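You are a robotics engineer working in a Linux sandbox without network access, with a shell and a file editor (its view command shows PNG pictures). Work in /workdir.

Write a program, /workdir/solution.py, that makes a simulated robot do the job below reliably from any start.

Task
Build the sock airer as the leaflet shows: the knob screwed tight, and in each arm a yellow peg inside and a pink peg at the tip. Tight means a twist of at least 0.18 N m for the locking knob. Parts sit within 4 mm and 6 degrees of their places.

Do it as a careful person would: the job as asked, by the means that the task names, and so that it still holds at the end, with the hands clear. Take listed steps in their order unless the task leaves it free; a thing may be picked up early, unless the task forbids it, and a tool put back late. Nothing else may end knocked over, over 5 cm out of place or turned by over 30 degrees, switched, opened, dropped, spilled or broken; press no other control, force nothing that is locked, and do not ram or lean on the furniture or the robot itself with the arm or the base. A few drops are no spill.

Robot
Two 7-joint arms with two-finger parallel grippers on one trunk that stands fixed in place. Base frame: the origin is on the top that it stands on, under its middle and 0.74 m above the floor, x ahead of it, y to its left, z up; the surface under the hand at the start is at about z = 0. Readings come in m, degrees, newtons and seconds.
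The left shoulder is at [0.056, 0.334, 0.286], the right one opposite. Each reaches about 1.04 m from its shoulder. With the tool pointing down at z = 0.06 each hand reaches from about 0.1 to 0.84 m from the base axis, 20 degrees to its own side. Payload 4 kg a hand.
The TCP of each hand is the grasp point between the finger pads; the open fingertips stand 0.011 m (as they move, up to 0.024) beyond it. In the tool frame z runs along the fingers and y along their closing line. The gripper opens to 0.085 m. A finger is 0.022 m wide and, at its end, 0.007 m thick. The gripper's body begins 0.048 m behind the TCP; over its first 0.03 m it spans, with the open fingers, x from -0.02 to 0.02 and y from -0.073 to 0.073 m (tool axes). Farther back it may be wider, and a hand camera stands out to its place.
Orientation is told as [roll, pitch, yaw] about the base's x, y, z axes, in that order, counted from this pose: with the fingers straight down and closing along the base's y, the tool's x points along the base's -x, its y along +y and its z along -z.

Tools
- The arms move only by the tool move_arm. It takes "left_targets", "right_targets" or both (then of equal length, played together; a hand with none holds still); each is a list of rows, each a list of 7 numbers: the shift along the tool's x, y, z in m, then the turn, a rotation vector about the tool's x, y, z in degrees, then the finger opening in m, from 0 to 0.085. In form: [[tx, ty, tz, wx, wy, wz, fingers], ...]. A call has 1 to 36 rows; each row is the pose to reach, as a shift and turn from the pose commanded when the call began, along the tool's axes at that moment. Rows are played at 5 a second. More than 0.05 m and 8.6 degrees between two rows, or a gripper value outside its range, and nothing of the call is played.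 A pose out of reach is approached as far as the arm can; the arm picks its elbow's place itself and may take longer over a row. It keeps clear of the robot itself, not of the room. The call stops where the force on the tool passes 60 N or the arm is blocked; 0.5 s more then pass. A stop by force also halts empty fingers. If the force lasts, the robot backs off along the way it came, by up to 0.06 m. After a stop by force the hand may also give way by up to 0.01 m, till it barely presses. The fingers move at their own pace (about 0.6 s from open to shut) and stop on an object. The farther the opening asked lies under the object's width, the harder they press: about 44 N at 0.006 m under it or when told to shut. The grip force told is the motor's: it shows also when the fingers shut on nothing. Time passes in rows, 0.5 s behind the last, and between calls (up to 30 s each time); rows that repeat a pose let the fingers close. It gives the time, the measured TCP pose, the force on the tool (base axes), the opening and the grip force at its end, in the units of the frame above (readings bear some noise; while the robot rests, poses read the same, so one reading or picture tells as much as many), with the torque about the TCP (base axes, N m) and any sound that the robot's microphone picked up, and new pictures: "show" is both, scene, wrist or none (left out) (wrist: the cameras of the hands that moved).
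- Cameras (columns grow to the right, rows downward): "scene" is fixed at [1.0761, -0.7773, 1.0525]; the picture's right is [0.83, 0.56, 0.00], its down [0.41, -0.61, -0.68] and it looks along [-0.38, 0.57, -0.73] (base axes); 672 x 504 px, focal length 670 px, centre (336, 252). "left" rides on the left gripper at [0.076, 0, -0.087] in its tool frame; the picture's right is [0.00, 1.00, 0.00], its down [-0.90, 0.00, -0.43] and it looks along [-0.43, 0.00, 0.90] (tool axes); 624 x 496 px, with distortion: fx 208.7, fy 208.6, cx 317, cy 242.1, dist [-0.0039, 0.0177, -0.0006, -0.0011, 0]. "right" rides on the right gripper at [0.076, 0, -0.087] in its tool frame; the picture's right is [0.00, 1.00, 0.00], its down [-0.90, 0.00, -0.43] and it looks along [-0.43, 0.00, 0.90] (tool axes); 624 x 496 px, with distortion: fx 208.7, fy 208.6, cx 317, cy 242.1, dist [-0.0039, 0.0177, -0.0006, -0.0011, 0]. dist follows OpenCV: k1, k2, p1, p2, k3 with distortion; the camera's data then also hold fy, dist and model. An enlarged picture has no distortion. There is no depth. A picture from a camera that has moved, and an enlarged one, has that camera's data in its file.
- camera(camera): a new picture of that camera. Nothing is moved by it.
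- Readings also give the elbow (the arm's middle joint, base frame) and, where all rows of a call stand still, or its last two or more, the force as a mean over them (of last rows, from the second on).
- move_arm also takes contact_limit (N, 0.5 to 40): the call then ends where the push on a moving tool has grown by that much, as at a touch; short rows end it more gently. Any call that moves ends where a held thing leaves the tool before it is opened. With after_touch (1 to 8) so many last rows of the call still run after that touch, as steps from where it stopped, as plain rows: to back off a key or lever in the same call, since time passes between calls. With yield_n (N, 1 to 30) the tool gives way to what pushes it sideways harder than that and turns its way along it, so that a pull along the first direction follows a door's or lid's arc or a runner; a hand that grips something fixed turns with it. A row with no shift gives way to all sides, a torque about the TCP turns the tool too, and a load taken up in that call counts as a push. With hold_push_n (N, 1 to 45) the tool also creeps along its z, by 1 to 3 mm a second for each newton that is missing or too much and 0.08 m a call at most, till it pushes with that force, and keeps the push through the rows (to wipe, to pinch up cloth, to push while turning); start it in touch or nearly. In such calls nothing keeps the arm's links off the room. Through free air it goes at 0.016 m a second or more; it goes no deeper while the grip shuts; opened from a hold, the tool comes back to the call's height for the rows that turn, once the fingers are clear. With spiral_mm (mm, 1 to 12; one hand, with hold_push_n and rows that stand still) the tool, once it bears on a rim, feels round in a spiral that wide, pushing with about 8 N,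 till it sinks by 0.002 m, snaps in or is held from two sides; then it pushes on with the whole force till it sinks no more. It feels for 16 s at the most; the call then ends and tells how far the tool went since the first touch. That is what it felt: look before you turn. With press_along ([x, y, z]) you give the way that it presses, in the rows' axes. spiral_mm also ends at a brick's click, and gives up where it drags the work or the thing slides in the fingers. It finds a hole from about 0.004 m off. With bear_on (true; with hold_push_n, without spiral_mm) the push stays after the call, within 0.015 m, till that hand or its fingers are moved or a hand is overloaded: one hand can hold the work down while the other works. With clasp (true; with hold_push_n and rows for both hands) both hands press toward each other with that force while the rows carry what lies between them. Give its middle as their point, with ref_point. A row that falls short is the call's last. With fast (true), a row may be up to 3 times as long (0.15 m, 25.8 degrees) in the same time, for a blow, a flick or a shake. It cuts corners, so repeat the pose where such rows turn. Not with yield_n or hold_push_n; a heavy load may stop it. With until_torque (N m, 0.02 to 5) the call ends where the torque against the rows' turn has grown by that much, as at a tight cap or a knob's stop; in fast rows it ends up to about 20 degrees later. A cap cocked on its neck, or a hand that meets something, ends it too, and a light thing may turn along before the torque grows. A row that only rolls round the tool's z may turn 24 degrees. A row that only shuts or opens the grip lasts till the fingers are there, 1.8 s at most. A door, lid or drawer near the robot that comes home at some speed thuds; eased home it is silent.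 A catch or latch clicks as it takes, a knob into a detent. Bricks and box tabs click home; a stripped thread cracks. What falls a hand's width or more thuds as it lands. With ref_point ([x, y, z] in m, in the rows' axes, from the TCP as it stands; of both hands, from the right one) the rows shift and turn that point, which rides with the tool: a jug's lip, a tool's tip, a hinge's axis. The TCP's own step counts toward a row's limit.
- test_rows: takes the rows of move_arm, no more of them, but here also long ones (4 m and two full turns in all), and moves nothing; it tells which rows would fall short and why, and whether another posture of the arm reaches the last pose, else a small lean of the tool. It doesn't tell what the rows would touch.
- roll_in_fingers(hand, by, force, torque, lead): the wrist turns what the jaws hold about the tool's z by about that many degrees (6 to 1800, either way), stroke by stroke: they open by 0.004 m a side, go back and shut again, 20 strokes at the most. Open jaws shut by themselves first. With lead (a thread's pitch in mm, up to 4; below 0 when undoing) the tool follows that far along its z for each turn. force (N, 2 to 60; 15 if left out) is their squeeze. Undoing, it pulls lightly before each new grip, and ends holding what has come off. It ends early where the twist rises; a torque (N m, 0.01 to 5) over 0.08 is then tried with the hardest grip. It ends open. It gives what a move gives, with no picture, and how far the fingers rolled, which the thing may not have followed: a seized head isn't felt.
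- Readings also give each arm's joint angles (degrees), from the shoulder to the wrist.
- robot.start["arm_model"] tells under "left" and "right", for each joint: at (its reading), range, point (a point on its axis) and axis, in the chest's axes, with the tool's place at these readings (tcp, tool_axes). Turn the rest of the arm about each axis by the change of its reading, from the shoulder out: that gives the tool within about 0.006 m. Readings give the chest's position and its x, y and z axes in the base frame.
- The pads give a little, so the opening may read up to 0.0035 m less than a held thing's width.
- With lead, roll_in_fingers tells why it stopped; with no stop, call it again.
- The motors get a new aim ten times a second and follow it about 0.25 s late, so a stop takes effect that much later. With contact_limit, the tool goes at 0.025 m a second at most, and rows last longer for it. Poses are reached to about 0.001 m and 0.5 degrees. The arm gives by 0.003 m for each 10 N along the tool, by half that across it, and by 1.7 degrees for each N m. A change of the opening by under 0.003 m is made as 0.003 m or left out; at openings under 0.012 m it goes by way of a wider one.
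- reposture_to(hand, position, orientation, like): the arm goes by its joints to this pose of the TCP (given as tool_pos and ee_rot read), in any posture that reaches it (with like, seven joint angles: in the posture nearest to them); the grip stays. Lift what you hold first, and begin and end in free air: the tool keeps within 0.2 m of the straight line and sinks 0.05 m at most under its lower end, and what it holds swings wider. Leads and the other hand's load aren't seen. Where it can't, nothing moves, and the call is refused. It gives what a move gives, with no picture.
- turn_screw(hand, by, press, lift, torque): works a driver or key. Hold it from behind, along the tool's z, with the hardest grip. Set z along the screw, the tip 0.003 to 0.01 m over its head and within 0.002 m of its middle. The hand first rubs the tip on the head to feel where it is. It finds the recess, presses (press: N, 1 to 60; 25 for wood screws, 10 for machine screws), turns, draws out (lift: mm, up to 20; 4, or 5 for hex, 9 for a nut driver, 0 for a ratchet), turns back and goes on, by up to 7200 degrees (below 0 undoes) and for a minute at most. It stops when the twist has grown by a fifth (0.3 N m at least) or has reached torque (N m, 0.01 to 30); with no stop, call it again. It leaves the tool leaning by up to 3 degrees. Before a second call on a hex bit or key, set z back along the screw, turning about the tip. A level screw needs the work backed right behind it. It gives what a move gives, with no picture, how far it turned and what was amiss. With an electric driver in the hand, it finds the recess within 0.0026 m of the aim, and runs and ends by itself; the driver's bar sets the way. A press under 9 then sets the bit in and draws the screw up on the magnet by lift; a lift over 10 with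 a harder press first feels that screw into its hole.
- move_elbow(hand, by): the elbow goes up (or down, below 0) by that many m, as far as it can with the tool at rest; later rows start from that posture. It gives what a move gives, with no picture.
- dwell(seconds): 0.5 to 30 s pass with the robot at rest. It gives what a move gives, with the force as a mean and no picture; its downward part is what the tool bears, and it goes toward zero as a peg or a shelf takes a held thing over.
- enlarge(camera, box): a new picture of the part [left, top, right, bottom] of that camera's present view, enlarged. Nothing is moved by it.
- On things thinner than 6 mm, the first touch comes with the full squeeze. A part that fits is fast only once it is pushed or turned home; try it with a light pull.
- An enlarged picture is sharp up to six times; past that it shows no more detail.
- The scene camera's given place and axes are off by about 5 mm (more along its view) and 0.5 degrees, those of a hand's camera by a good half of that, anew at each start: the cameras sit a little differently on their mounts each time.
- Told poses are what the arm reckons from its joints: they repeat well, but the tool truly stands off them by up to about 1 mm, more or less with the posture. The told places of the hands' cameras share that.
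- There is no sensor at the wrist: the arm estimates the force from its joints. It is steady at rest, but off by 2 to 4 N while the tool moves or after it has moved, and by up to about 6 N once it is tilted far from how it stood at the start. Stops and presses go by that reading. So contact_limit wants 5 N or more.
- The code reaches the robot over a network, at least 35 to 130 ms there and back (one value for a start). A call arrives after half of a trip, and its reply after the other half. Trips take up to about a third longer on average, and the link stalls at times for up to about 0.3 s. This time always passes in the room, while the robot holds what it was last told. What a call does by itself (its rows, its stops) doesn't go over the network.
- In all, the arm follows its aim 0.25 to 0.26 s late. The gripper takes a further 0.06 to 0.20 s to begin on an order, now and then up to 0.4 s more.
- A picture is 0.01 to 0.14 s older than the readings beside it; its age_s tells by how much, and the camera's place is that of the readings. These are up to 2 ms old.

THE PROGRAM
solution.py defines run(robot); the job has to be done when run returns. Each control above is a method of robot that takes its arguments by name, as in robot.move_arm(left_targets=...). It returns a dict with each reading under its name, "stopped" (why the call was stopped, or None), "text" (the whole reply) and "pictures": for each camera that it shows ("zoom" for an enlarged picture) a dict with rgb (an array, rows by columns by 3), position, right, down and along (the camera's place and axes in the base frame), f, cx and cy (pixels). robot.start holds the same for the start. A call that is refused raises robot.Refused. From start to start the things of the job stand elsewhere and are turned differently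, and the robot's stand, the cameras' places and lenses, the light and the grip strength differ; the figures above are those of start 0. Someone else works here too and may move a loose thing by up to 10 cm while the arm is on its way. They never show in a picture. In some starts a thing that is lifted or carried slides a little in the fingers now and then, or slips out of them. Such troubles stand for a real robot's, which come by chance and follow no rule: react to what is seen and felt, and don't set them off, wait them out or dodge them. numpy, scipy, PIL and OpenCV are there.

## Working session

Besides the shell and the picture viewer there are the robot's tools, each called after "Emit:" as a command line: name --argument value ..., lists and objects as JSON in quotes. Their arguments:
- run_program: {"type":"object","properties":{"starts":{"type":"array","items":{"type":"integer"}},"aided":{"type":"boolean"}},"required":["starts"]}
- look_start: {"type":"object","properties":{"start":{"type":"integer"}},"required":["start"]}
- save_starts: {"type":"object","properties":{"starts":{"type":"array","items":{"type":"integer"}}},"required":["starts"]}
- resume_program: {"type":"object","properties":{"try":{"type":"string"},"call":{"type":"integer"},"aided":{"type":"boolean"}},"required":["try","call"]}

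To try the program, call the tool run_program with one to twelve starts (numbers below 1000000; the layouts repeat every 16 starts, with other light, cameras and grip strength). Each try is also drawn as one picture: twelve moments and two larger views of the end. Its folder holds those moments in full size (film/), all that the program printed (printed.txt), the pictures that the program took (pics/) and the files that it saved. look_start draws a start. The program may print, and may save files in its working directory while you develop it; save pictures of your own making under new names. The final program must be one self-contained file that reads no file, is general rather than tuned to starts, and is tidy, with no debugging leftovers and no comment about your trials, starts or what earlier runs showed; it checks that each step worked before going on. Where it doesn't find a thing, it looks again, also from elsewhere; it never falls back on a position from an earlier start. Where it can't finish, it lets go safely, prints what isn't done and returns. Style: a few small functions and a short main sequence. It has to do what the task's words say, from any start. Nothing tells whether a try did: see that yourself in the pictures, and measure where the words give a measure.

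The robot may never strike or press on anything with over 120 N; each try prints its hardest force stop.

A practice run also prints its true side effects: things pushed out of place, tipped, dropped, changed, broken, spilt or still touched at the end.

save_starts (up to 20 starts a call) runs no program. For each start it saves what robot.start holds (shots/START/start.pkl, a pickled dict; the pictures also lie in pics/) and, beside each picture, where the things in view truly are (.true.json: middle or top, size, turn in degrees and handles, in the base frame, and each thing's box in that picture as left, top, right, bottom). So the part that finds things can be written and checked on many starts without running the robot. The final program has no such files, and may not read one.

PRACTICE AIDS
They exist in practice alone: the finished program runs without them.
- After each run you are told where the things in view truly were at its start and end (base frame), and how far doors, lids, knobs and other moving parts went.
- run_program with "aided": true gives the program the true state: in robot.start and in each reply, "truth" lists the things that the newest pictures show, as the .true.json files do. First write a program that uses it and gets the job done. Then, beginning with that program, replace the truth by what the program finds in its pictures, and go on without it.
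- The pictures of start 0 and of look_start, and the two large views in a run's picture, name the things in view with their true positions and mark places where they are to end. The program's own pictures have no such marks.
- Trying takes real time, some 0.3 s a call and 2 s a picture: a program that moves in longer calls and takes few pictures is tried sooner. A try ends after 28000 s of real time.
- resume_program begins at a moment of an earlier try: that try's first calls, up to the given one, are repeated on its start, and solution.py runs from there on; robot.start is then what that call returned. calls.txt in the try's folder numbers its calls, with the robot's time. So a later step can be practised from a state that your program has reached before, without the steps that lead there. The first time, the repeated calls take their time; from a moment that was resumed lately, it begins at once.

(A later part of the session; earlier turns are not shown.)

```bash
cd /workdir && cat src/80_handling.py src/90_main.py; cat exp/dbg.py; cat tr.sh; cat build.py sub.py
```

```text
# ---------------------------------------------------------------- handling parts

CLEAR_HEIGHT, MOUTH, LEAD_IN = 0.178, 2.5 * MM, 5.5 * MM
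GIVE = 0.3 * MM  # of the robot, for each newton
ARM_HINGE, ARM_STIFFNESS, MOST_SAG = 8 * MM, 0.11, 7.5  # a clamped arm sags about a point: N m a degree, degrees
KNOB_PITCH, KNOB_TORQUE = 1.25, 0.3


def grip(hand, T, width):
    """Closes in on a grip from just behind it and shuts the fingers; backs off if they don't get the part."""
    opening = hand.asked
    hand.trim(back(T, 0.025))
    if not hand.line(T, contact_limit=8) or gap(hand.T, T)[0] < 0.002:
        hand.trim(T)
        hand.fingers(0)
        if abs(hand.opening - width) <= 4:
            return
        hand.fingers(opening)
    hand.line(back(hand.T, HOVER))
    raise Trouble("the fingers did not get the part")


def let_go(hand, opening):
    hand.held = None
    hand.fingers(opening)
    hand.line(back(hand.T, HOVER))


def pick_up(room, kind):
    """Lifts the part of a kind that is best to get, after a close look at it."""
    planner = Planner(room, kind)
    plan = planner.pickup(room.lying(kind))
    for looks in range(4):
        if plan is None:
            raise Trouble(f"there is no room to grip the {kind.name}")
        hand, part, T = plan.hand, plan.part, plan.part.T @ plan.grasp.T
        distance, angle = gap(back(T, HOVER), hand.T)
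        if looks and distance < 0.015 and angle < 12:
            break
        room.go(hand, back(T, HOVER), plan.opening, [T, *plan.away])
        if looks < 3:
            measure_loose(room, hand, part)
            plan = planner.pickup([part], stay=hand)
    hand.asked = min(plan.opening, OPEN)
    room.failed_grips.append(T)
    grip(hand, T, plan.grasp.width)
    hand.take(part)
    aside, up, away = plan.away
    if hand.play(straight(hand.T, aside) + straight(aside, up), contact_limit=12):
        hand.line(T)
        let_go(hand, plan.opening)
        raise Trouble(f"the {kind.name} does not come free")
    room.failed_grips.pop()
    hand.line(away)


def pass_over(room, giver, plan):
    """Hands the held part to the other hand, high over the table."""
    part, taker = giver.held, giver.other
    room.go(giver, plan.place @ inverse(giver.hold))
    seen = measure_held(room, giver)
    T = part.T @ plan.grasp.T
    taker.travel(back(T, HOVER), room.things, plan.opening, [T])
    if not measure_held(room, giver, taker) and not seen:
        raise Trouble(f"the {part.kind.name} is not seen well in the fingers")
    grip(taker, part.T @ plan.grasp.T, plan.grasp.width)
    taker.take(part)
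    let_go(giver, plan.release)


def put_down(room, hand):
    """Lays the held part on a free spot in its tray."""
    part, others = hand.held, [*room.besides(hand.held), *hand.other.parked_bodies, hand.column]
    spots = [apply(tray.T, (x * MM, y * MM, 0.004)) for name, tray in room.fixtures.items() if part.kind in TRAYS.get(name, ())
             for x in (-80, 0, 80) for y in (-50, 10, 50)]
    opening, options, room.stale = min(hand.opening + 14, OPEN), [], True
    for spot, yaw in itertools.product(spots, range(0, 360, 30)):
        T = pose(spot, turn(Z, yaw) @ DOWN)
        T = shifted(T, Z * (spot[2] - min(part.at(T @ hand.hold).bottom, Body(gripper(hand.opening), T).bottom)))
        above = shifted(T, Z * 0.02)
        space = min(clearance(body, others, 0.018) for body in (part.at(above @ hand.hold), Body(gripper(opening), above)))
        options.append((hand.kinematics.strain(T[None])[0] + (0.018 - space) / MM, T))
    for _, T in sorted(options, key=lambda option: option[0]):
        if limbs_clear(hand, [back(T, HOVER), T], others):
            room.go(hand, back(T, HOVER), onward=[T])
            hand.line(T, 0.004, contact_limit=6)
            return let_go(hand, opening)
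    raise Trouble("there is no place to put the part down")


def enter(hand, mouth, feel):
    """Lowers the part from just over its seat into the mouth, with feel also by feeling round.

    Gives the force that was read in free air, or None if the part did not go in.
    """
    inside = shifted(mouth, -Z * (MOUTH + LEAD_IN))
    hand.line(shifted(mouth, Z * 0.002), contact_limit=8)
    rest = hand.force
    hand.trim(mouth)
    hand.line(inside, 0.002, contact_limit=7)
    if feel and hand.T[2, 3] > inside[2, 3] + 0.002:
        hand.play([hand.T] * 2, hold_push_n=9, spiral_mm=4, press_along=(-hand.T[2, :3]).tolist())
    return rest if hand.T[2, 3] < inside[2, 3] + 0.002 else None


def push(hand, seat, distance, limit, rest, firm):
    """Pushes down by a distance, if firm till it bears with the limit's force, and eases off; gives how far it got.

    The tool gives way to the sides, and swings along with an arm of the airer that sags under the push.
    """
    start, hinge = hand.T, seat.holder.T @ pose(X * ARM_HINGE)
    lever = seat.place[0, 3] - ARM_HINGE if seat.holder.solid is ARM else 0.0
    sag, shift, force, travel = 0.0, np.zeros(3), np.zeros(3), 0.0
    for _ in range(25):
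        ahead = distance + 0.002 + firm * lever / 12 - travel
        if force[2] > limit or ahead < MM:
            break
        more = np.clip(min(force[2] * lever / ARM_STIFFNESS, MOST_SAG) - sag, 0, 2)
        aside = np.sign(force[:2]) * np.maximum(np.abs(force[:2]) - 1.3, 0) * 0.2 * MM
        sag, shift = sag + more, shift + [*aside, min(np.radians(more) * lever - min(ahead, 0.004), 0)]
        sagged = hinge @ pose(R=turn(Y, sag))
        hand.line(sagged @ pose(shift) @ inverse(hinge) @ start)
        force = (hand.force - rest) @ sagged[:3, :3]
        travel = -shift[2] - GIVE * max(force[2], 0)
    travel = min(travel, distance)
    hand.trim(hinge @ pose((*shift[:2] / 2, -travel)) @ inverse(hinge) @ start)
    return travel


def withdraw(hand, height):
    """Lifts the tool straight to a height, unless the held part sticks; tells whether it came free."""
    before = hand.T
    if hand.line(shifted(before, Z * (height - before[2, 3])), 0.003, contact_limit=8) and hand.T[2, 3] < height - 0.004:
        hand.trim(before)
        return False
    return True


def screw(hand):
    """Turns the knob down the stud, stroke by stroke; tells whether it got tight."""
    hand.held = None
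    for _ in range(4):
        reply = hand.call("roll_in_fingers", hand=hand.side, by=1800, lead=KNOB_PITCH, torque=KNOB_TORQUE, force=15)
        hand.asked = hand.opening
        if "torque asked" in (reply["stopped"] or ""):
            return True
    return False


def beside_seat(hand, seat, home):
    """Tool poses that hold the part clear of the airer and beside its seat, first where it least hides the seat."""
    def hiding(T):
        return hidden(points, apply(T, CAMERA[:3, 3]), [Body(gripper(hand.opening), T), hand.held.at(T @ hand.hold)]).mean()

    points = apply(seat.holder.T, seat.holder.solid.skin)
    points = points[np.linalg.norm(points - seat.T[:3, 3], axis=1) < 0.04]
    over = shifted(home @ inverse(hand.hold), Z * (CLEAR_HEIGHT - hand.held.at(home).bottom))
    poses = np.array([shifted(over, turn(Z, yaw_of(seat.T) + way) @ (0.032, 0, 0)) for way in range(0, 360, 45)])
    return poses[np.argsort([hiding(T) for T in poses] + np.minimum(hand.kinematics.strain(poses), 20) / 20)]


def sight_seat(room, hand, plan, attempt):
    """Holds the part beside its seat and measures both, from one side or else from another."""
    home = plan.seat.T @ plan.spin
    for T in beside_seat(hand, plan.seat, home)[attempt::2][:3]:
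        room.go(hand, T, onward=[home @ inverse(hand.hold)])
        if measure_held(room, hand) and measure_seat(room, hand, plan.seat):
            return
    raise Trouble(f"the {hand.held.kind.name} and its seat are not seen as they should be")


def try_seat(room, hand, plan, yaw, feel):
    """Brings the part over its seat and pushes it in. If that fails, it lifts it off again; tells whether it is in."""
    part, seat, kind = hand.held, plan.seat, hand.held.kind
    T = seat.T @ plan.spin @ upright((0, 0, 0), yaw) @ inverse(hand.hold)
    over = shifted(T, Z * (CLEAR_HEIGHT - part.at(seat.T).bottom))
    hand.line(over)
    rest = enter(hand, shifted(T, Z * (kind.entry + MOUTH)), feel)
    if rest is not None:
        distance = hand.T[2, 3] - T[2, 3] - plan.short
        travel = push(hand, seat, distance, kind.force, rest, firm=not plan.short)
        measure_held(room, hand)
        offset = seat.offset(part.T)
        if travel > min(0.006, distance - 0.003) and offset.aside < 0.006 and offset.above < kind.entry - 0.004 and offset.angle < 15:
            return True
    return not withdraw(hand, over[2, 3])


def insert(room, hand, planner, plan):
    """Measures the held part against its seat and pushes it in. After a miss it looks again and feels for the way."""
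    part = hand.held
    for attempt, yaw in enumerate((0, 0, 6, -6) if part.kind is HUBS else (0, 0, 0)):
        sight_seat(room, hand, plan, attempt)
        plan = planner.delivery_to(hand, part, inverse(hand.hold), hand.opening, plan.seat, plan.spin)
        if plan is None:
            part.mishaps += 1
            return
        with contextlib.suppress(Slipped):
            if not try_seat(room, hand, plan, yaw, feel=attempt > 0):
                continue
        return leave_in_seat(room, hand, plan)
    raise Trouble(f"the {part.kind.name} does not go into its seat")


def leave_in_seat(room, hand, plan):
    """Lets go of a part that is in its seat, a knob that is held squarely only once it is screwed down."""
    part, seat = hand.held, plan.seat
    room.loose.remove(part)
    seat.part = part
    square = hand.opening > 20 and hand.hold[2, 2] < -0.997 and np.linalg.norm(hand.hold[:2, 3]) < 0.0025
    tight = part.kind is KNOBS and square and screw(hand)
    let_go(hand, max(plan.opening, hand.asked))
    inspect(room, hand, seat)
    seat.home &= tight or part.kind is not KNOBS


def drive_home(room, seat):
    """Presses a part that stands proud into its seat with the fingertips, or screws the knob down."""
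    part, (point, opening) = seat.part, seat.kind.drive
    others, leans = room.besides(part), (0,) if part.kind is KNOBS else (0, -15, 15)
    grips = np.array([pose(np.array(point) * MM, turn(Z, yaw) @ DOWN @ turn(Y, lean)) @ pose(-Z * fingertip(opening) * MM)
                      for yaw in range(0, 360, 30) for lean in leans])
    poses = levelled(part.T, part.T[2, 3]) @ grips
    options = sorted((hand.kinematics.strain(poses)[i] + turning_cost(hand.T, poses)[i], h, i)
                     for h, hand in enumerate(room.hands) for i in range(len(poses)))
    for _, h, i in options:
        hand = room.hands[h]
        if (clearance(Body(gripper(opening), poses[i]), others, ROOMY) > TIGHTEST
                and limbs_clear(hand, [back(poses[i], HOVER), poses[i]], others)):
            break
    else:
        raise Trouble(f"no hand gets at the {part.kind.name}")
    room.go(hand, back(poses[i], HOVER), opening, [poses[i]])
    if inspect(room, hand, seat) is not hand or gap(hand.T, back(poses[i], HOVER))[0] > 0.005:
        room.go(hand, back(poses[i], HOVER), opening, [poses[i]])
    T = pose(apply(part.T, np.array(point) * MM), poses[i][:3, :3]) @ pose(-Z * fingertip(opening) * MM)
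    seat.drives, tight = seat.drives + 1, True
    if part.kind is KNOBS:
        hand.trim(back(T, 0.02))
        hand.line(T, contact_limit=8)
        tight = screw(hand)
    else:
        hand.trim(shifted(T, Z * 0.006))
        push(hand, seat, seat.offset(part.T).above + 0.007, part.kind.force + 7 * min(seat.drives, 2), hand.force, firm=True)
    hand.line(back(T, HOVER))
    inspect(room, hand, seat)
    seat.home &= tight


def deliver(room, hand):
    """Takes the held part on: into a seat, to the other hand if that one can do better, or else back to the table."""
    part = hand.held
    if part.mishaps > 2:
        return put_down(room, hand)
    measure_held(room, hand)
    planner, held = Planner(room, part.kind), (hand, part, inverse(hand.hold), hand.opening)
    delivery = planner.delivery(*held)
    handover = planner.handover(*held) if delivery is None or delivery.cost > 8 else None
    if handover and (delivery is None or handover.cost + 2 < delivery.cost):
        return pass_over(room, hand, handover)
    if delivery is None:
        raise Trouble(f"the {part.kind.name} cannot go in as it is held")
    return insert(room, hand, planner, delivery)
# ---------------------------------------------------------------- the job

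def next_step(room, kind):
    """Does the next thing that brings a part of this kind nearer to its seat."""
    holding = [hand for hand in room.hands if hand.held]
    proud = [seat for seat in room.seats if seat.kind is kind and seat.part and not seat.home]
    if holding:
        deliver(room, holding[0])
    elif proud:
        drive_home(room, proud[0])
    elif room.stale:
        survey(room, kind)
    elif room.lying(kind):
        pick_up(room, kind)
    else:
        raise Trouble(f"no {kind.name} is in sight")


def take_stock(room):
    """After a mishap: notes what has left the fingers and draws the hands away from the work."""
    for hand in room.hands:
        if hand.held and hand.opening < 4:
            room.leads.append(hand.held.middle)
            hand.held = None
        elif hand.held:
            hand.held.mishaps += 1
        if hand.T[2, 3] < 0.22 and not withdraw(hand, hand.T[2, 3] + 0.04):
            let_go(hand, hand.opening + 14)


def mount_all(room, kind, problems):
    """Fits all parts of a kind and reviews the airer; after a mishap it looks round anew. Tells whether it got done."""
    lost = not room.fixtures
    for _ in range(18 + 7 * kind.count):
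        try:
            if lost:
                get_bearings(room)
                lost = False
            if not any(seat.kind is kind for seat in room.seats):
                room.add_seats(kind)
            due = [other for other in KINDS[:KINDS.index(kind) + 1] if room.unfinished(other)]
            if due:
                next_step(room, due[0])
            elif kind is not HUBS:
                review(room)
            if not due and not any(room.unfinished(other) for other in KINDS[:KINDS.index(kind) + 1]):
                return True
        except problems as problem:
            print(f"Looking again: {problem}.")
            with contextlib.suppress(*problems):
                take_stock(room)
            lost = True
    return False


def run(robot):
    room, problems = Room(robot), (Trouble, robot.Refused)
    all(mount_all(room, kind, problems) for kind in KINDS)
    for hand in room.hands:
        with contextlib.suppress(*problems):
            if hand.held:
                put_down(room, hand)
        with contextlib.suppress(*problems):
            room.park(hand)
    undone = [f"{kind.name} ({room.unfinished(kind)} of {kind.count})" for kind in KINDS if room.unfinished(kind)]
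    print("Not done: " + ", ".join(undone) if undone else "The airer is built.")
import pickle,time,sys
np.set_printoptions(precision=2,suppress=True,linewidth=200)
LOG=[]; OUT=open('trace.txt','w'); CLOCK=[0,time.time()]
_print=print
def say(*a): _print(f'{CLOCK[0]:6.1f}/{time.time()-CLOCK[1]:4.0f}',*a,file=OUT,flush=True)
def show6(x): return np.round(x*[1e3,1e3,1e3,57.3,57.3,57.3],1)
NAMES={id(v):k for k,v in dict(STAND=STAND,HEXAGON=HEXAGON,STUD=STUD,HUB=HUB,ARM=ARM,KNOB=KNOB,PEG=PEG,PEG_TRAY=PEG_TRAY,ARM_TRAY=ARM_TRAY,LEAFLET=LEAFLET,COLUMN=COLUMN,UPPER_ARM=UPPER_ARM,FOREARM=FOREARM).items()}
def pack(bodies): return [(NAMES[id(b.solid)],b.T.copy(),b.colour) for b in bodies if id(b.solid) in NAMES]
def where(T): return f"p={np.round(T[:3,3]*1e3,1)} yaw={yaw_of(T):.1f} tilt={tilt_of(T):.1f}"
def caller(n=2):
    f=sys._getframe(n); names=[]
    while f and len(names)<2:
        if f.f_code.co_name not in('inner','best_fit','refit','<genexpr>','<listcomp>','<lambda>','line','play') and not f.f_code.co_name.startswith('_'): names.append(f.f_code.co_name)
        f=f.f_back
    return '<'.join(names)
_call=Hand.call; NCALL=[0]
def _call2(self,control,**k):
    r=_call(self,control,**k); CLOCK[0]=r.get('time',CLOCK[0]); NCALL[0]+=1
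    if control!='enlarge':
        rows=k.get(self.side+'_targets',[])
        say(f"   c{NCALL[0]} {self.side[0]} {control if not rows else len(rows)} {caller()} p={np.round(self.T[:3,3]*1e3,1)} F={self.read('wrist_force')} op={self.read('opening')*1e3:.1f}",self.read('joint angles').round() if len(rows)>5 or not rows else '',(r['stopped'] or '')[:130],*[l[:200] for l in r['text'].split('\n') if l.split(':')[0] not in r and 'mean' not in l and 'stopped' not in l][:2])
    return r
Hand.call=_call2
_look=Hand.look
def _look2(self,point=None,radius=1.0):
    v=_look(self,point,radius); p=dict(self.readings['pictures']['zoom']); p['rgb']=cv2.imencode('.jpg',p['rgb'],[1,93,cv2.IMWRITE_JPEG_SAMPLING_FACTOR,cv2.IMWRITE_JPEG_SAMPLING_FACTOR_444])[1]
    v.entry=dict(tag=f'v{len(LOG)}',why=caller(),pic=p,mount=self.mount,white=self.white,side=self.side,hands=[(x.T,x.opening*MM) for x in (self,self.other)],point=point,things=pack(ROOM[0].things),bodies=[],fits=[]); LOG.append(v.entry)
    tr=self.readings.get('truth'); v.entry['truth']=tr
    if tr and point is not None and v.entry['why'].startswith(('inspect','measure_loose')):
        try:
            things=tr if isinstance(tr,list) else tr['things']; t=min(things,key=lambda t:np.linalg.norm(np.array(t['centre'])-point))
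            say('  truth',t['name'],t['centre'],t['yaw'],t['tilt'],t['foot_top_z'])
        except Exception as x: say('  truth?',repr(x),str(tr)[:200])
    return v
Hand.look=_look2
DEPTH=[0]
def _wrap(name):
    fn=globals()[name]
    def inner(body,*a,**k):
        DEPTH[0]+=1; t=time.time()
        try: f=fn(body,*a,**k)
        finally: DEPTH[0]-=1
        if not DEPTH[0]:
            views=[x for y in a for x in (y if isinstance(y,list) else [y]) if isinstance(x,View)]
            e=views[0].entry; e['bodies']+=pack([body.at(f.T)]); e['fits'].append((body.T.copy(),f.score,f.seen))
            say(f" fit {e['tag']} {caller()} {body.colour or ''}{NAMES[id(body.solid)]} {where(f.T)} score={f.score:.2f} seen={f.seen:.0f} cov={f.covered:.2f} d={show6(difference(f.T,body.T))} {time.time()-t:.1f}s")
        return f
    globals()[name]=inner
for _n in('fit','best_fit','refit'):
    if _n in globals(): _wrap(_n)
_identify=identify
def identify(kind,view,rough,others,likely=None):
    DEPTH[0]+=1; t=time.time()
    try: f=_identify(kind,view,rough,others,likely)
    finally: DEPTH[0]-=1
    e=view.entry; e['bodies']+=pack([Part(kind,f.T)]); e['fits'].append((rough,f.score,f.seen)); e['likely']=likely
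    say(f" idn {e['tag']} {caller()} {kind.name} {where(f.T)} score={f.score:.2f} seen={f.seen:.0f} cov={f.covered:.2f}", '' if likely is None else f'd={show6(difference(f.T,likely))}',f"{time.time()-t:.1f}s")
    return f
def _step(name,owner=None):
    fn=getattr(owner,name) if owner else globals()[name]
    def inner(*a,**k):
        if not owner: say('>>',name,*[x.side if isinstance(x,Hand) else x.name if isinstance(x,Kind) else x.kind.name if isinstance(x,Seat) else '' for x in a])
        t=time.time(); r=fn(*a,**k)
        if owner: say('  plan',name,r and {k:(round(float(v),3) if isinstance(v,float) else v.side if isinstance(v,Hand) else (v.family,v.width) if isinstance(v,Grasp) else np.round(v.T[:3,3]*1e3) if isinstance(v,(Seat,Body)) else v if isinstance(v,int) else '') for k,v in r._asdict().items() if k not in('away','spin','place')},f'{time.time()-t:.1f}s')
        elif name in('enter','screw','push','withdraw'): say('<<',name,r)
        elif name=='inspect': say('<< inspect home',a[2].home)
        return r
    setattr(owner,name,inner) if owner else globals().__setitem__(name,inner)
for _n in 'survey pick_up pass_over put_down enter push withdraw screw insert leave_in_seat drive_home review inspect follow_stand take_stock explore'.split(): _step(_n)
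for _n in ('pickup','handover'): _step(_n,Planner)
TROUBLES=[]
def print(*a):
    say('!!',*a); TROUBLES.append(f"{CLOCK[0]:.0f}:"+' '.join(map(str,a)).replace('Looking again: ','').replace('the ','')); save()
    if len(TROUBLES)>MAXT: raise KeyboardInterrupt
MAXT=8
_run=run
def run(robot):
    import traceback
    try: _run(robot)
    except KeyboardInterrupt: pass
    except Exception: say(traceback.format_exc()); _print(traceback.format_exc()[-600:])
    finally:
        save(); _print(' | '.join(TROUBLES),f'real {time.time()-CLOCK[1]:.0f}s')
ROOM=[None]; _init=Room.__init__
def _init2(self,robot): _init(self,robot); ROOM[0]=self
Room.__init__=_init2
def save():
    room=ROOM[0]; pickle.dump(LOG,open('log.pkl','wb'))
    pickle.dump(dict(things=pack(room.things),mounts=[h.mount for h in room.hands],start={k:v for k,v in room.hands[0].robot.start.items() if k!='truth'}),open('room.pkl','wb'))
#!/bin/bash
# tr.sh run t0 t1 [c]: trace between two times; c keeps the calls
f=$(ls -d /workdir/runs/$1*)/trace.txt
awk -F/ -v a=$2 -v b=$3 '$1+0>=a && $1+0<=b' $f | { if [ -z "$4" ]; then grep -v "   c[0-9]"; else cat; fi; } | grep -v "find_fixture<" | sed -E 's#/ *[0-9]+ # #; s/ +/ /g; s/ [0-9.]+s$//; s/score=//; s/seen=//' | cut -c1-${W:-170}
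#!/usr/bin/env python3
# build.py [extra files...]: concatenates src/*.py and the given experiment files into solution.py
import sys,glob
files=sorted(glob.glob('/workdir/src/*.py'))+sys.argv[1:]
text='\n\n\n'.join(open(f).read().strip('\n') for f in files)+'\n'
compile(text,'solution.py','exec'); open('/workdir/solution.py','w').write(text); print(len(text.split('\n')),'lines')
def sub(p,old,new):
    p='/workdir/src/'+p if '/' not in p else p
    import glob; p=glob.glob(p+'*')[0]; s=open(p).read(); assert s.count(old)==1,(p,s.count(old),old); open(p,'w').write(s.replace(old,new))
```

```bash
cd /workdir && ls runs | tail -8; cat runs/020_start62/printed.txt | head -5; W=170 ./tr.sh 020_start62 255 420
```

```text
017_start50
017_start53
018_start53
019_start53
020_start52
020_start55
020_start58
020_start62
310:part slipped out of fingers. | 396:arm is not where it was. | 584:there is no room to grip arm. | 852:arm is not where it was. | 1459:fingers did not get part. | 1493:there is no room to grip yellow peg. | 1550:fingers did not get part. | 1597:yellow peg is not where it was. | 1631:there is no room to grip yellow peg. real 2038s
 256.7 >> inspect right arm
 256.7 fit v63 measure_seat<inspect blueHUB p=[477.3 37.4 105.1] yaw=-13.1 tilt=0.5 0.91 300 cov=1.00 d=[-0.9 0.1 0.5 -0.4 0.4 -0.1]
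 256.7 truth airer arm [0.457, 0.108, 0.122] 107.0 5 [0.102, 0.142]
 256.7 fit v64 seated_fit<inspect ARM p=[471.3 58.4 127.3] yaw=106.9 tilt=1.6 0.87 299 cov=1.00 d=[ 0.4 -0.9 -3.5 -1.5 0.6 0.1]
 256.7 << inspect home True
 256.7 >> pick_up arm
 256.7 plan pickup {'cost': 0.116, 'part': array([ 717., -232., 29.]), 'hand': 'right', 'grasp': ((1, 0, -1), 19), 'opening': 33}
 260.6 truth airer arm [0.684, -0.195, 0.023] 133.0 0 [0.007, 0.038]
 260.6 fit v65 measure_loose<pick_up ARM p=[ 717.4 -232.4 29. ] yaw=133.2 tilt=4.8 0.85 333 cov=1.00 d=[ 0. 0. -0. -0. -0. -0.]
 260.6 idn v65 measure_loose<pick_up arm p=[ 716.4 -231.9 27.4] yaw=133.3 tilt=0.1 0.96 321 cov=1.00 d=[-1.1 0.5 -1.7 -3.2 3.5 0. ]
 260.6 plan pickup {'cost': 0.602, 'part': array([ 716., -232., 27.]), 'hand': 'right', 'grasp': ((1, 0, -1), 19), 'opening': 33}
 271.7 fit v66 held_fit<measure_held ARM p=[ 716.7 -233. 128.3] yaw=133.3 tilt=0.6 0.87 301 cov=1.00 d=[ 0.4 -1.1 0.6 -0.1 -0. 0.1]
 271.7 >> insert right 
 277.1 fit v67 held_fit<measure_held ARM p=[492.2 -14.9 199.4] yaw=-73.2 tilt=0.3 0.89 283 cov=1.00 d=[-0.6 0.3 0. 0. 0.1 0. ]
 277.1 fit v68 measure_seat<sight_seat blueHUB p=[477.6 36.9 105.8] yaw=-13.1 tilt=0.6 0.78 431 cov=1.00 d=[ 0.1 -0.7 1.2 -0.4 0.4 -0. ]
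 278.4 >> enter right 
 284.3 << enter [ 1.4 -0.8 0.2]
 284.3 >> push right arm 
 291.3 << push 0.016365365962532935
 291.3 fit v69 held_fit<measure_held ARM p=[485. 14.6 132.6] yaw=-73.0 tilt=2.7 0.78 265 cov=1.00 d=[ 0. -0.4 2.1 2.6 0.8 0.3]
 291.3 >> leave_in_seat right 
 294.2 >> inspect right arm
 294.2 fit v70 measure_seat<inspect blueHUB p=[477.7 36.6 105.4] yaw=-12.4 tilt=0.5 0.94 305 cov=1.00 d=[-0. -0.5 0.8 -0.1 0.5 0.7]
 294.2 truth airer arm [0.5, -0.033, 0.124] -73.0 4 [0.105, 0.142]
 294.2 fit v71 seated_fit<inspect ARM p=[485.1 14.8 132. ] yaw=-72.5 tilt=4.2 0.90 313 cov=1.00 d=[ 0.3 -0.2 -0.6 2.6 3.3 -0. ]
 294.2 << inspect home True
 294.2 >> pick_up arm
 294.2 plan pickup {'cost': 0.814, 'part': array([ 750., -202., 28.]), 'hand': 'right', 'grasp': ((1, 345, 1), 19), 'opening': 33}
 297.3 truth airer arm [0.718, -0.164, 0.023] 133.0 0 [0.007, 0.038]
 297.3 fit v72 measure_loose<pick_up ARM p=[ 750.1 -201.6 28.5] yaw=133.4 tilt=0.3 0.21 315 cov=1.00 d=[-0. -0. 0. 0. 0. 0.]
 297.3 idn v72 measure_loose<pick_up arm p=[ 750.9 -200. 27. ] yaw=133.3 tilt=0.6 0.96 286 cov=1.00 d=[ 0.8 1.5 -1.5 0.5 0.3 -0. ]
 297.3 plan pickup {'cost': 0.768, 'part': array([ 751., -200., 27.]), 'hand': 'right', 'grasp': ((1, 345, 1), 19), 'opening': 33}
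 309.0 fit v73 held_fit<measure_held ARM p=[ 743.1 -189.5 125.1] yaw=133.4 tilt=0.9 0.85 286 cov=1.00 d=[ 2.3 -0.9 1.1 -0.7 -0.4 0.3]
 309.0 >> insert right 
 310.0 !! Looking again: the part slipped out of the fingers.
 310.0 >> take_stock 
 310.0 >> withdraw right 
 313.4 << withdraw True
 334.7 >> survey arm
 334.7 >> explore 
 339.9 fit v81 explore<survey ARM_TRAY p=[ 661.7 -210.4 0.4] yaw=43.3 tilt=0.0 0.66 2700 cov=1.00 d=[-0.6 -0.8 0.4 0. -0. -0.6]
 339.9 idn v82 explore<survey arm p=[ 783.5 -170.4 28.3] yaw=132.8 tilt=0.3 0.88 462 cov=1.00
 339.9 idn v83 explore<survey arm p=[ 660.9 -182.4 15.5] yaw=58.7 tilt=84.4 0.90 323 cov=1.00
 339.9 >> explore 
 348.2 fit v85 explore<survey PEG_TRAY p=[237.7 228.3 -0.9] yaw=45.4 tilt=0.1 0.69 2533 cov=1.00 d=[ 1.2 0.2 -0.9 0. -0.1 0.1]
 348.2 idn v86 explore<survey locking knob p=[142.6 203.2 4. ] yaw=-1.5 tilt=0.3 0.73 267 cov=1.00
 348.2 idn v87 explore<survey yellow peg p=[281.2 241.7 38. ] yaw=135.2 tilt=0.2 0.66 74 cov=1.00
 348.2 idn v88 explore<survey yellow peg p=[187.6 209.8 26.5] yaw=-64.3 tilt=123.7 0.58 127 cov=0.99
 348.2 idn v89 explore<survey yellow peg p=[218.8 303.2 38. ] yaw=135.5 tilt=0.4 0.77 76 cov=1.00
 348.2 idn v90 explore<survey yellow peg p=[281.5 304.4 38. ] yaw=135.3 tilt=0.2 0.88 80 cov=1.00
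 348.2 idn v91 explore<survey yellow peg p=[271.4 142.1 36.8] yaw=100.9 tilt=0.1 0.84 98 cov=1.00
 348.2 idn v92 explore<survey yellow peg p=[373.4 187.2 33.1] yaw=80.6 tilt=0.0 0.86 130 cov=1.00
 348.2 idn v93 explore<survey pink peg p=[249.8 209.8 38. ] yaw=135.4 tilt=0.3 0.97 73 cov=1.00
 348.2 idn v94 explore<survey pink peg p=[250. 272.4 38. ] yaw=135.2 tilt=0.6 0.86 74 cov=1.00
 348.2 idn v95 explore<survey pink peg p=[187.4 271.3 38. ] yaw=135.5 tilt=0.2 0.98 74 cov=1.00
 348.2 idn v96 explore<survey pink peg p=[312.7 273.6 38. ] yaw=135.5 tilt=0.2 0.97 80 cov=1.00
 348.2 idn v97 explore<survey pink peg p=[250.3 335.1 38. ] yaw=135.2 tilt=0.3 0.95 83 cov=1.00
 348.2 idn v98 explore<survey pink peg p=[334.8 149.7 32.7] yaw=119.4 tilt=0.1 0.90 106 cov=1.00
 348.2 >> pick_up arm
 348.2 plan pickup {'cost': 2.838, 'part': array([ 784., -170., 28.]), 'hand': 'right', 'grasp': ((1, 345, -1), 19), 'opening': 33}
 359.4 truth airer arm [0.752, -0.132, 0.023] 132.0 0 [0.007, 0.038]
 359.4 fit v99 measure_loose<pick_up ARM p=[ 783.5 -170.4 28.3] yaw=132.8 tilt=0.3 0.16 294 cov=1.00 d=[ 0. -0. 0. 0. 0. 0.]
 359.4 idn v99 measure_loose<pick_up arm p=[ 784.3 -170.3 28.5] yaw=132.7 tilt=1.0 0.98 300 cov=1.00 d=[ 0.8 0. 0.2 -0.9 -0.1 -0.2]
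 359.4 plan pickup {'cost': 2.927, 'part': array([ 784., -170., 28.]), 'hand': 'right', 'grasp': ((1, 345, -1), 19), 'opening': 33}
 369.4 fit v100 held_fit<measure_held ARM p=[ 788.7 -158.5 126.7] yaw=132.5 tilt=1.2 0.87 301 cov=1.00 d=[-0.3 -0.5 -0.9 0.2 0.3 -0. ]
 369.4 >> insert right 
 373.1 fit v101 held_fit<measure_held ARM p=[423.7 46.2 198.5] yaw=167.5 tilt=0.2 0.90 279 cov=1.00 d=[ 0.3 0.1 -0.1 0.2 0.1 -0.1]
 373.1 fit v102 measure_seat<sight_seat blueHUB p=[476.9 36.5 105.4] yaw=-12.5 tilt=1.8 0.89 385 cov=1.00 d=[-1. -0.1 0.8 -0.7 1.7 -0. ]
 375.1 >> enter right 
 381.1 << enter [ 0.7 -0.6 0.8]
 381.1 >> push right arm 
 387.4 << push 0.01563505323749753
 387.4 fit v103 held_fit<measure_held ARM p=[454.6 42.1 131.4] yaw=168.0 tilt=0.6 0.92 299 cov=1.00 d=[-0.5 -0.2 0.2 -0. -0.3 0.1]
 387.4 >> leave_in_seat right 
 390.3 >> inspect right arm
 390.3 fit v104 measure_seat<inspect blueHUB p=[476.8 36.5 104.7] yaw=-13.8 tilt=0.3 0.81 273 cov=1.00 d=[-0.9 -0.3 0.1 -0.2 -0.2 -1.3]
 390.3 truth airer arm [0.406, 0.055, 0.123] 166.0 3 [0.105, 0.142]
 390.3 fit v105 seated_fit<inspect ARM p=[454.1 42.1 131.5] yaw=166.2 tilt=3.1 0.99 327 cov=1.00 d=[-0.6 0.1 0.1 -0.6 -3. 0. ]
 390.3 << inspect home True
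 390.3 >> pick_up arm
 390.3 plan handover {'cost': 1.966, 'grasp': ((3, 345, -1), 19), 'opening': 39, 'release': 24}
 390.3 plan handover {'cost': 1.06, 'grasp': ((1, 0, -1), 19), 'opening': 39, 'release': 24}
 390.3 plan pickup {'cost': 7.721, 'part': array([ 661., -182., 15.]), 'hand': 'right', 'grasp': ((6, 345, 1), 10), 'opening': 24}
 395.6 truth airer arm [0.695, -0.155, 0.02] 39.0 180 [0.004, 0.035]
 395.6 fit v106 measure_loose<pick_up ARM p=[ 660.9 -182.4 15.5] yaw=58.7 tilt=84.4 0.16 244 cov=1.00 d=[-0. 0. -0. -0. -0. 0.]
 395.6 idn v106 measure_loose<pick_up arm p=[ 680.9 -139. 32.5] yaw=58.7 tilt=0.0 0.00 0 cov=1.00 d=[ 20. 43.4 17. -57.3 -62.4 -14.9]
 395.6 !! Looking again: the arm is not where it was.
 395.6 >> take_stock 
 395.6 >> withdraw right 
 401.3 << withdraw True
```

```bash
cd /workdir && W=160 ./tr.sh 020_start62 420 870 | grep -v "explore<survey.*peg\|>> explore\|truth\|withdraw" | head -90
```

```text
 422.1 >> survey arm
 427.0 fit v114 explore<survey ARM_TRAY p=[ 664.8 -208.1 -0.3] yaw=43.4 tilt=0.0 0.69 2108 cov=1.00 d=[ 3.2 2.4 -0.3 -0. 0. 0.1]
 427.0 idn v115 explore<survey arm p=[ 654.7 -187.5 16.3] yaw=39.3 tilt=5.4 0.93 384 cov=1.00
 427.0 idn v116 explore<survey arm p=[ 553.7 -411.5 14.2] yaw=-40.1 tilt=58.3 0.47 435 cov=1.00
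 427.0 idn v117 explore<survey arm p=[ 674.2 -172.9 25. ] yaw=42.0 tilt=0.0 0.00 0 cov=1.00
 427.0 idn v118 explore<survey arm p=[ 744.2 -175.4 25. ] yaw=48.0 tilt=0.0 0.00 0 cov=1.00
 427.0 idn v119 explore<survey arm p=[ 686.7 -120.4 25. ] yaw=48.0 tilt=0.0 0.00 0 cov=1.00
 427.0 idn v120 explore<survey arm p=[ 579.2 -490.4 25. ] yaw=177.0 tilt=0.0 0.00 0 cov=1.00
 427.0 idn v121 explore<survey arm p=[ 629.2 -282.9 25. ] yaw=48.0 tilt=0.0 0.00 0 cov=1.00
 427.0 idn v122 explore<survey arm p=[ 541.7 -427.9 25. ] yaw=45.0 tilt=0.0 0.00 0 cov=1.00
 427.0 idn v123 explore<survey arm p=[ 636.7 -182.9 25. ] yaw=24.0 tilt=0.0 0.00 0 cov=1.00
 427.0 idn v124 explore<survey arm p=[ 716.7 -142.9 25. ] yaw=30.0 tilt=0.0 0.00 0 cov=1.00
 453.5 fit v126 explore<survey PEG_TRAY p=[237.5 228.4 -1. ] yaw=45.5 tilt=0.1 0.69 2473 cov=1.00 d=[-0.2 0.1 -1. -0.1 -0. 0.1]
 453.5 idn v127 explore<survey locking knob p=[141.7 203.2 4.2] yaw=0.5 tilt=0.3 0.78 264 cov=1.00
 461.9 fit v141 explore<survey PEG_TRAY p=[237.3 229.9 -0.4] yaw=45.4 tilt=0.0 0.78 2193 cov=1.00 d=[-0.2 1.4 -0.4 -0. 0. -0.1]
 461.9 idn v142 explore<survey arm p=[267.5 348.2 25. ] yaw=135.0 tilt=0.0 0.00 0 cov=1.00
 461.9 idn v143 explore<survey arm p=[185. 325.7 25. ] yaw=60.0 tilt=0.0 0.00 0 cov=1.00
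 461.9 idn v144 explore<survey arm p=[202.5 348.2 25. ] yaw=33.0 tilt=0.0 0.00 0 cov=1.00
 461.9 idn v145 explore<survey arm p=[252.5 193.2 25. ] yaw=144.0 tilt=0.0 0.00 0 cov=1.00
 461.9 idn v146 explore<survey arm p=[192.5 255.7 25. ] yaw=141.0 tilt=0.0 0.00 0 cov=1.00
 461.9 idn v147 explore<survey arm p=[157.5 238.2 25. ] yaw=129.0 tilt=0.0 0.00 0 cov=1.00
 461.9 idn v148 explore<survey arm p=[352.5 205.7 25. ] yaw=63.0 tilt=0.0 0.00 0 cov=1.00
 461.9 idn v149 explore<survey arm p=[398.3 250.8 6.9] yaw=135.6 tilt=90.6 0.54 304 cov=1.00
 461.9 idn v150 explore<survey arm p=[295. 323.2 25. ] yaw=135.0 tilt=0.0 0.00 0 cov=1.00
 461.9 idn v151 explore<survey arm p=[401.1 240.9 10.5] yaw=133.5 tilt=96.2 0.51 326 cov=1.00
 492.3 fit v153 explore<survey PEG_TRAY p=[237.4 230. -0.7] yaw=44.9 tilt=0.2 0.66 2279 cov=1.00 d=[ 0. 0.1 -0.7 -0. -0.1 -0.5]
 492.3 idn v154 explore<survey arm p=[383.7 211.7 25. ] yaw=63.0 tilt=0.0 0.00 0 cov=1.00
 492.3 idn v155 explore<survey arm p=[328.7 266.7 25. ] yaw=141.0 tilt=0.0 0.00 0 cov=1.00
 492.3 idn v156 explore<survey arm p=[348.7 159.2 25. ] yaw=54.0 tilt=0.0 0.00 0 cov=1.00
 492.3 idn v157 explore<survey arm p=[361.2 291.7 25. ] yaw=135.0 tilt=0.0 0.00 0 cov=1.00
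 492.3 idn v158 explore<survey arm p=[363.7 231.7 25. ] yaw=30.0 tilt=0.0 0.00 0 cov=1.00
 492.3 idn v159 explore<survey arm p=[261.2 331.7 25. ] yaw=129.0 tilt=0.0 0.00 0 cov=1.00
 492.3 idn v160 explore<survey arm p=[276.2 121.7 25. ] yaw=30.0 tilt=0.0 0.00 0 cov=1.00
 492.3 idn v161 explore<survey arm p=[338.7 419.2 25. ] yaw=126.0 tilt=0.0 0.00 0 cov=1.00
 492.3 idn v162 explore<survey arm p=[418.7 264.2 25. ] yaw=60.0 tilt=0.0 0.00 0 cov=1.00
 492.3 idn v163 explore<survey arm p=[323.7 204.2 25. ] yaw=39.0 tilt=0.0 0.00 0 cov=1.00
 521.4 fit v165 explore<survey PEG_TRAY p=[235.1 228.4 -0.5] yaw=45.5 tilt=0.1 0.64 2085 cov=1.00 d=[-2.3 -1.6 -0.5 -0. 0.1 0.6]
 521.4 idn v166 explore<survey arm p=[361.4 194.5 25. ] yaw=45.0 tilt=0.0 0.00 0 cov=1.00
 521.4 idn v167 explore<survey arm p=[513.9 357. 25. ] yaw=135.0 tilt=0.0 0.00 0 cov=1.00
 521.4 idn v168 explore<survey arm p=[353.9 132. 25. ] yaw=144.0 tilt=0.0 0.00 0 cov=1.00
 521.4 idn v169 explore<survey arm p=[263.9 337. 25. ] yaw=135.0 tilt=0.0 0.00 0 cov=1.00
 521.4 idn v170 explore<survey arm p=[373.9 159.5 25. ] yaw=99.0 tilt=0.0 0.00 0 cov=1.00
 521.4 idn v171 explore<survey arm p=[333.9 169.5 25. ] yaw=39.0 tilt=0.0 0.00 0 cov=1.00
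 521.4 idn v172 explore<survey arm p=[401.4 359.5 25. ] yaw=78.0 tilt=0.0 0.00 0 cov=1.00
 521.4 idn v173 explore<survey arm p=[181.4 317. 25. ] yaw=42.0 tilt=0.0 0.00 0 cov=1.00
 521.4 idn v174 explore<survey arm p=[241.4 197. 25. ] yaw=129.0 tilt=0.0 0.00 0 cov=1.00
 521.4 idn v175 explore<survey arm p=[196.4 337. 25. ] yaw=45.0 tilt=0.0 0.00 0 cov=1.00
 552.7 fit v177 explore<survey PEG_TRAY p=[237.4 230.1 -0.3] yaw=44.8 tilt=0.0 0.75 2663 cov=1.00 d=[ 2.3 1.7 -0.3 -0. -0. -0.7]
 552.7 idn v178 explore<survey arm p=[360.9 122.2 25. ] yaw=135.0 tilt=0.0 0.00 0 cov=1.00
 552.7 idn v179 explore<survey arm p=[363.4 207.2 25. ] yaw=48.0 tilt=0.0 0.00 0 cov=1.00
 552.7 idn v180 explore<survey arm p=[360.9 149.7 25. ] yaw=78.0 tilt=0.0 0.00 0 cov=1.00
 552.7 idn v181 explore<survey arm p=[278.4 322.2 25. ] yaw=135.0 tilt=0.0 0.00 0 cov=1.00
 552.7 idn v182 explore<survey arm p=[185.9 259.7 25. ] yaw=120.0 tilt=0.0 0.00 0 cov=1.00
 552.7 idn v183 explore<survey arm p=[348.4 264.7 25. ] yaw=150.0 tilt=0.0 0.00 0 cov=1.00
 552.7 idn v184 explore<survey arm p=[395.9 224.7 25. ] yaw=57.0 tilt=0.0 0.00 0 cov=1.00
 552.7 idn v185 explore<survey arm p=[310.9 194.7 25. ] yaw=51.0 tilt=0.0 0.00 0 cov=1.00
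 552.7 idn v186 explore<survey arm p=[248.4 194.7 25. ] yaw=132.0 tilt=0.0 0.00 0 cov=1.00
 552.7 idn v187 explore<survey arm p=[238.4 352.2 25. ] yaw=51.0 tilt=0.0 0.00 0 cov=1.00
 583.9 idn v189 explore<survey arm p=[ 641.9 -173.4 18.9] yaw=40.5 tilt=3.0 0.81 276 cov=1.00
 583.9 >> pick_up arm
 583.9 plan pickup None
 583.9 !! Looking again: there is no room to grip the arm.
 583.9 >> take_stock 
 611.1 >> survey arm
 616.9 fit v197 explore<survey ARM_TRAY p=[ 662.9 -209.4 0.7] yaw=43.3 tilt=0.1 0.75 2435 cov=1.00 d=[-1.9 -1.3 0.7 0.1 0. -0.1]
 616.9 idn v198 explore<survey arm p=[ 652. -189.5 16.9] yaw=39.6 tilt=5.0 0.84 366 cov=1.00
 616.9 idn v199 explore<survey arm p=[ 583.7 -329.6 12.8] yaw=43.0 tilt=81.3 0.52 214 cov=1.00
 616.9 idn v200 explore<survey arm p=[ 682.3 -125.6 25. ] yaw=42.0 tilt=0.0 0.00 0 cov=1.00
 616.9 idn v201 explore<survey arm p=[ 574.8 -225.6 25. ] yaw=48.0 tilt=0.0 0.00 0 cov=1.00
 616.9 idn v202 explore<survey arm p=[ 662.3 -163.1 25. ] yaw=27.0 tilt=0.0 0.00 0 cov=1.00
 616.9 idn v203 explore<survey arm p=[ 737.3 -180.6 25. ] yaw=42.0 tilt=0.0 0.00 0 cov=1.00
 616.9 idn v204 explore<survey arm p=[ 904.8 -183.1 25. ] yaw=132.0 tilt=0.0 0.00 0 cov=1.00
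 616.9 idn v205 explore<survey arm p=[ 527.3 -200.6 25. ] yaw=51.0 tilt=0.0 0.00 0 cov=1.00
 616.9 idn v206 explore<survey arm p=[722.3 -0.6 25. ] yaw=135.0 tilt=0.0 0.00 0 cov=1.00
 616.9 idn v207 explore<survey arm p=[ 712.3 -140.6 25. ] yaw=42.0 tilt=0.0 0.00 0 cov=1.00
 645.4 fit v209 explore<survey PEG_TRAY p=[237.5 228.4 -0.8] yaw=45.5 tilt=0.1 0.68 2544 cov=1.00 d=[ 0.1 -1.7 -0.8 -0. -0.1 0.6]
 645.4 idn v210 explore<survey locking knob p=[142.7 203.4 4.9] yaw=-29.5 tilt=0.4 0.65 339 cov=1.00
 653.8 fit v224 explore<survey PEG_TRAY p=[237.2 229.3 -0.3] yaw=45.4 tilt=0.1 0.81 2378 cov=1.00 d=[-0.3 0.9 -0.3 0. -0.1 -0. ]
 653.8 idn v225 explore<survey arm p=[266.7 338.3 25. ] yaw=132.0 tilt=0.0 0.00 0 cov=1.00
 653.8 idn v226 explore<survey arm p=[189.2 250.8 25. ] yaw=141.0 tilt=0.0 0.00 0 cov=1.00
 653.8 idn v227 explore<survey arm p=[246.7 188.3 25. ] yaw=138.0 tilt=0.0 0.00 0 cov=1.00
 653.8 idn v228 explore<survey arm p=[-88.3 -46.7 25. ] yaw=3.0 tilt=0.0 0.00 0 cov=1.00
 653.8 idn v229 explore<survey arm p=[289.2 313.3 25. ] yaw=135.0 tilt=0.0 0.00 0 cov=1.00
 653.8 idn v230 explore<survey arm p=[266.7 168.3 25. ] yaw=114.0 tilt=0.0 0.00 0 cov=1.00
 653.8 idn v231 explore<survey arm p=[204.2 358.3 25. ] yaw=30.0 tilt=0.0 0.00 0 cov=1.00
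 653.8 idn v232 explore<survey arm p=[316.7 190.8 25. ] yaw=51.0 tilt=0.0 0.00 0 cov=1.00
 653.8 idn v233 explore<survey arm p=[254.2 275.8 25. ] yaw=135.0 tilt=0.0 0.00 0 cov=1.00
 653.8 idn v234 explore<survey arm p=[219.2 223.3 25. ] yaw=27.0 tilt=0.0 0.00 0 cov=1.00
 683.7 fit v236 explore<survey PEG_TRAY p=[237. 230.7 -0.2] yaw=45.2 tilt=0.2 0.76 1927 cov=1.00 d=[-0.2 1.4 -0.2 0.1 -0.1 -0.2]
 683.7 idn v237 explore<survey arm p=[288.5 464. 25. ] yaw=144.0 tilt=0.0 0.00 0 cov=1.00
```

```bash
cd /workdir && cat sl.py | head -40; python3 sl.py 020_start62 3 0.62 v80 v83 v106 v113 v115 v189
```

```text
# sl.py run cols scale tags...   -> tmp/a.png ; a tag may be run:tag; +tag draws all known things; -tag draws none
exec(open('/workdir/dev.py').read())
import fnmatch,functools
ld=functools.cache(load); ims=[]
for p in sys.argv[4:]:
    run,p=p.split(':') if ':' in p else (sys.argv[1],p); Lg=ld(run); mode=p[0] if p[0] in '+-' else ''
    for t in Lg:
        e=Lg[t]
        if fnmatch.fnmatch(t,p.lstrip('+-')) or fnmatch.fnmatch(e.get('why',''),p.lstrip('+-')):
            b=unpack(e['things']) if mode=='+' else [] if mode=='-' else bodies_of(e)
            fixed=[x for x in unpack(e.get('things',[])) if x.solid in(PEG_TRAY,) and mode=='' and all(y.solid is not x.solid for y in b)]
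            ims.append(draw(view_of(e),b,b+fixed,1,run[-2:]+' '+t+' '+e.get('why','')+' '+' '.join(f'{f[1]:.2f}' for f in e.get('fits',[]))))
sheet(ims,'/workdir/tmp/a.png',int(sys.argv[2]),float(sys.argv[3]))
```

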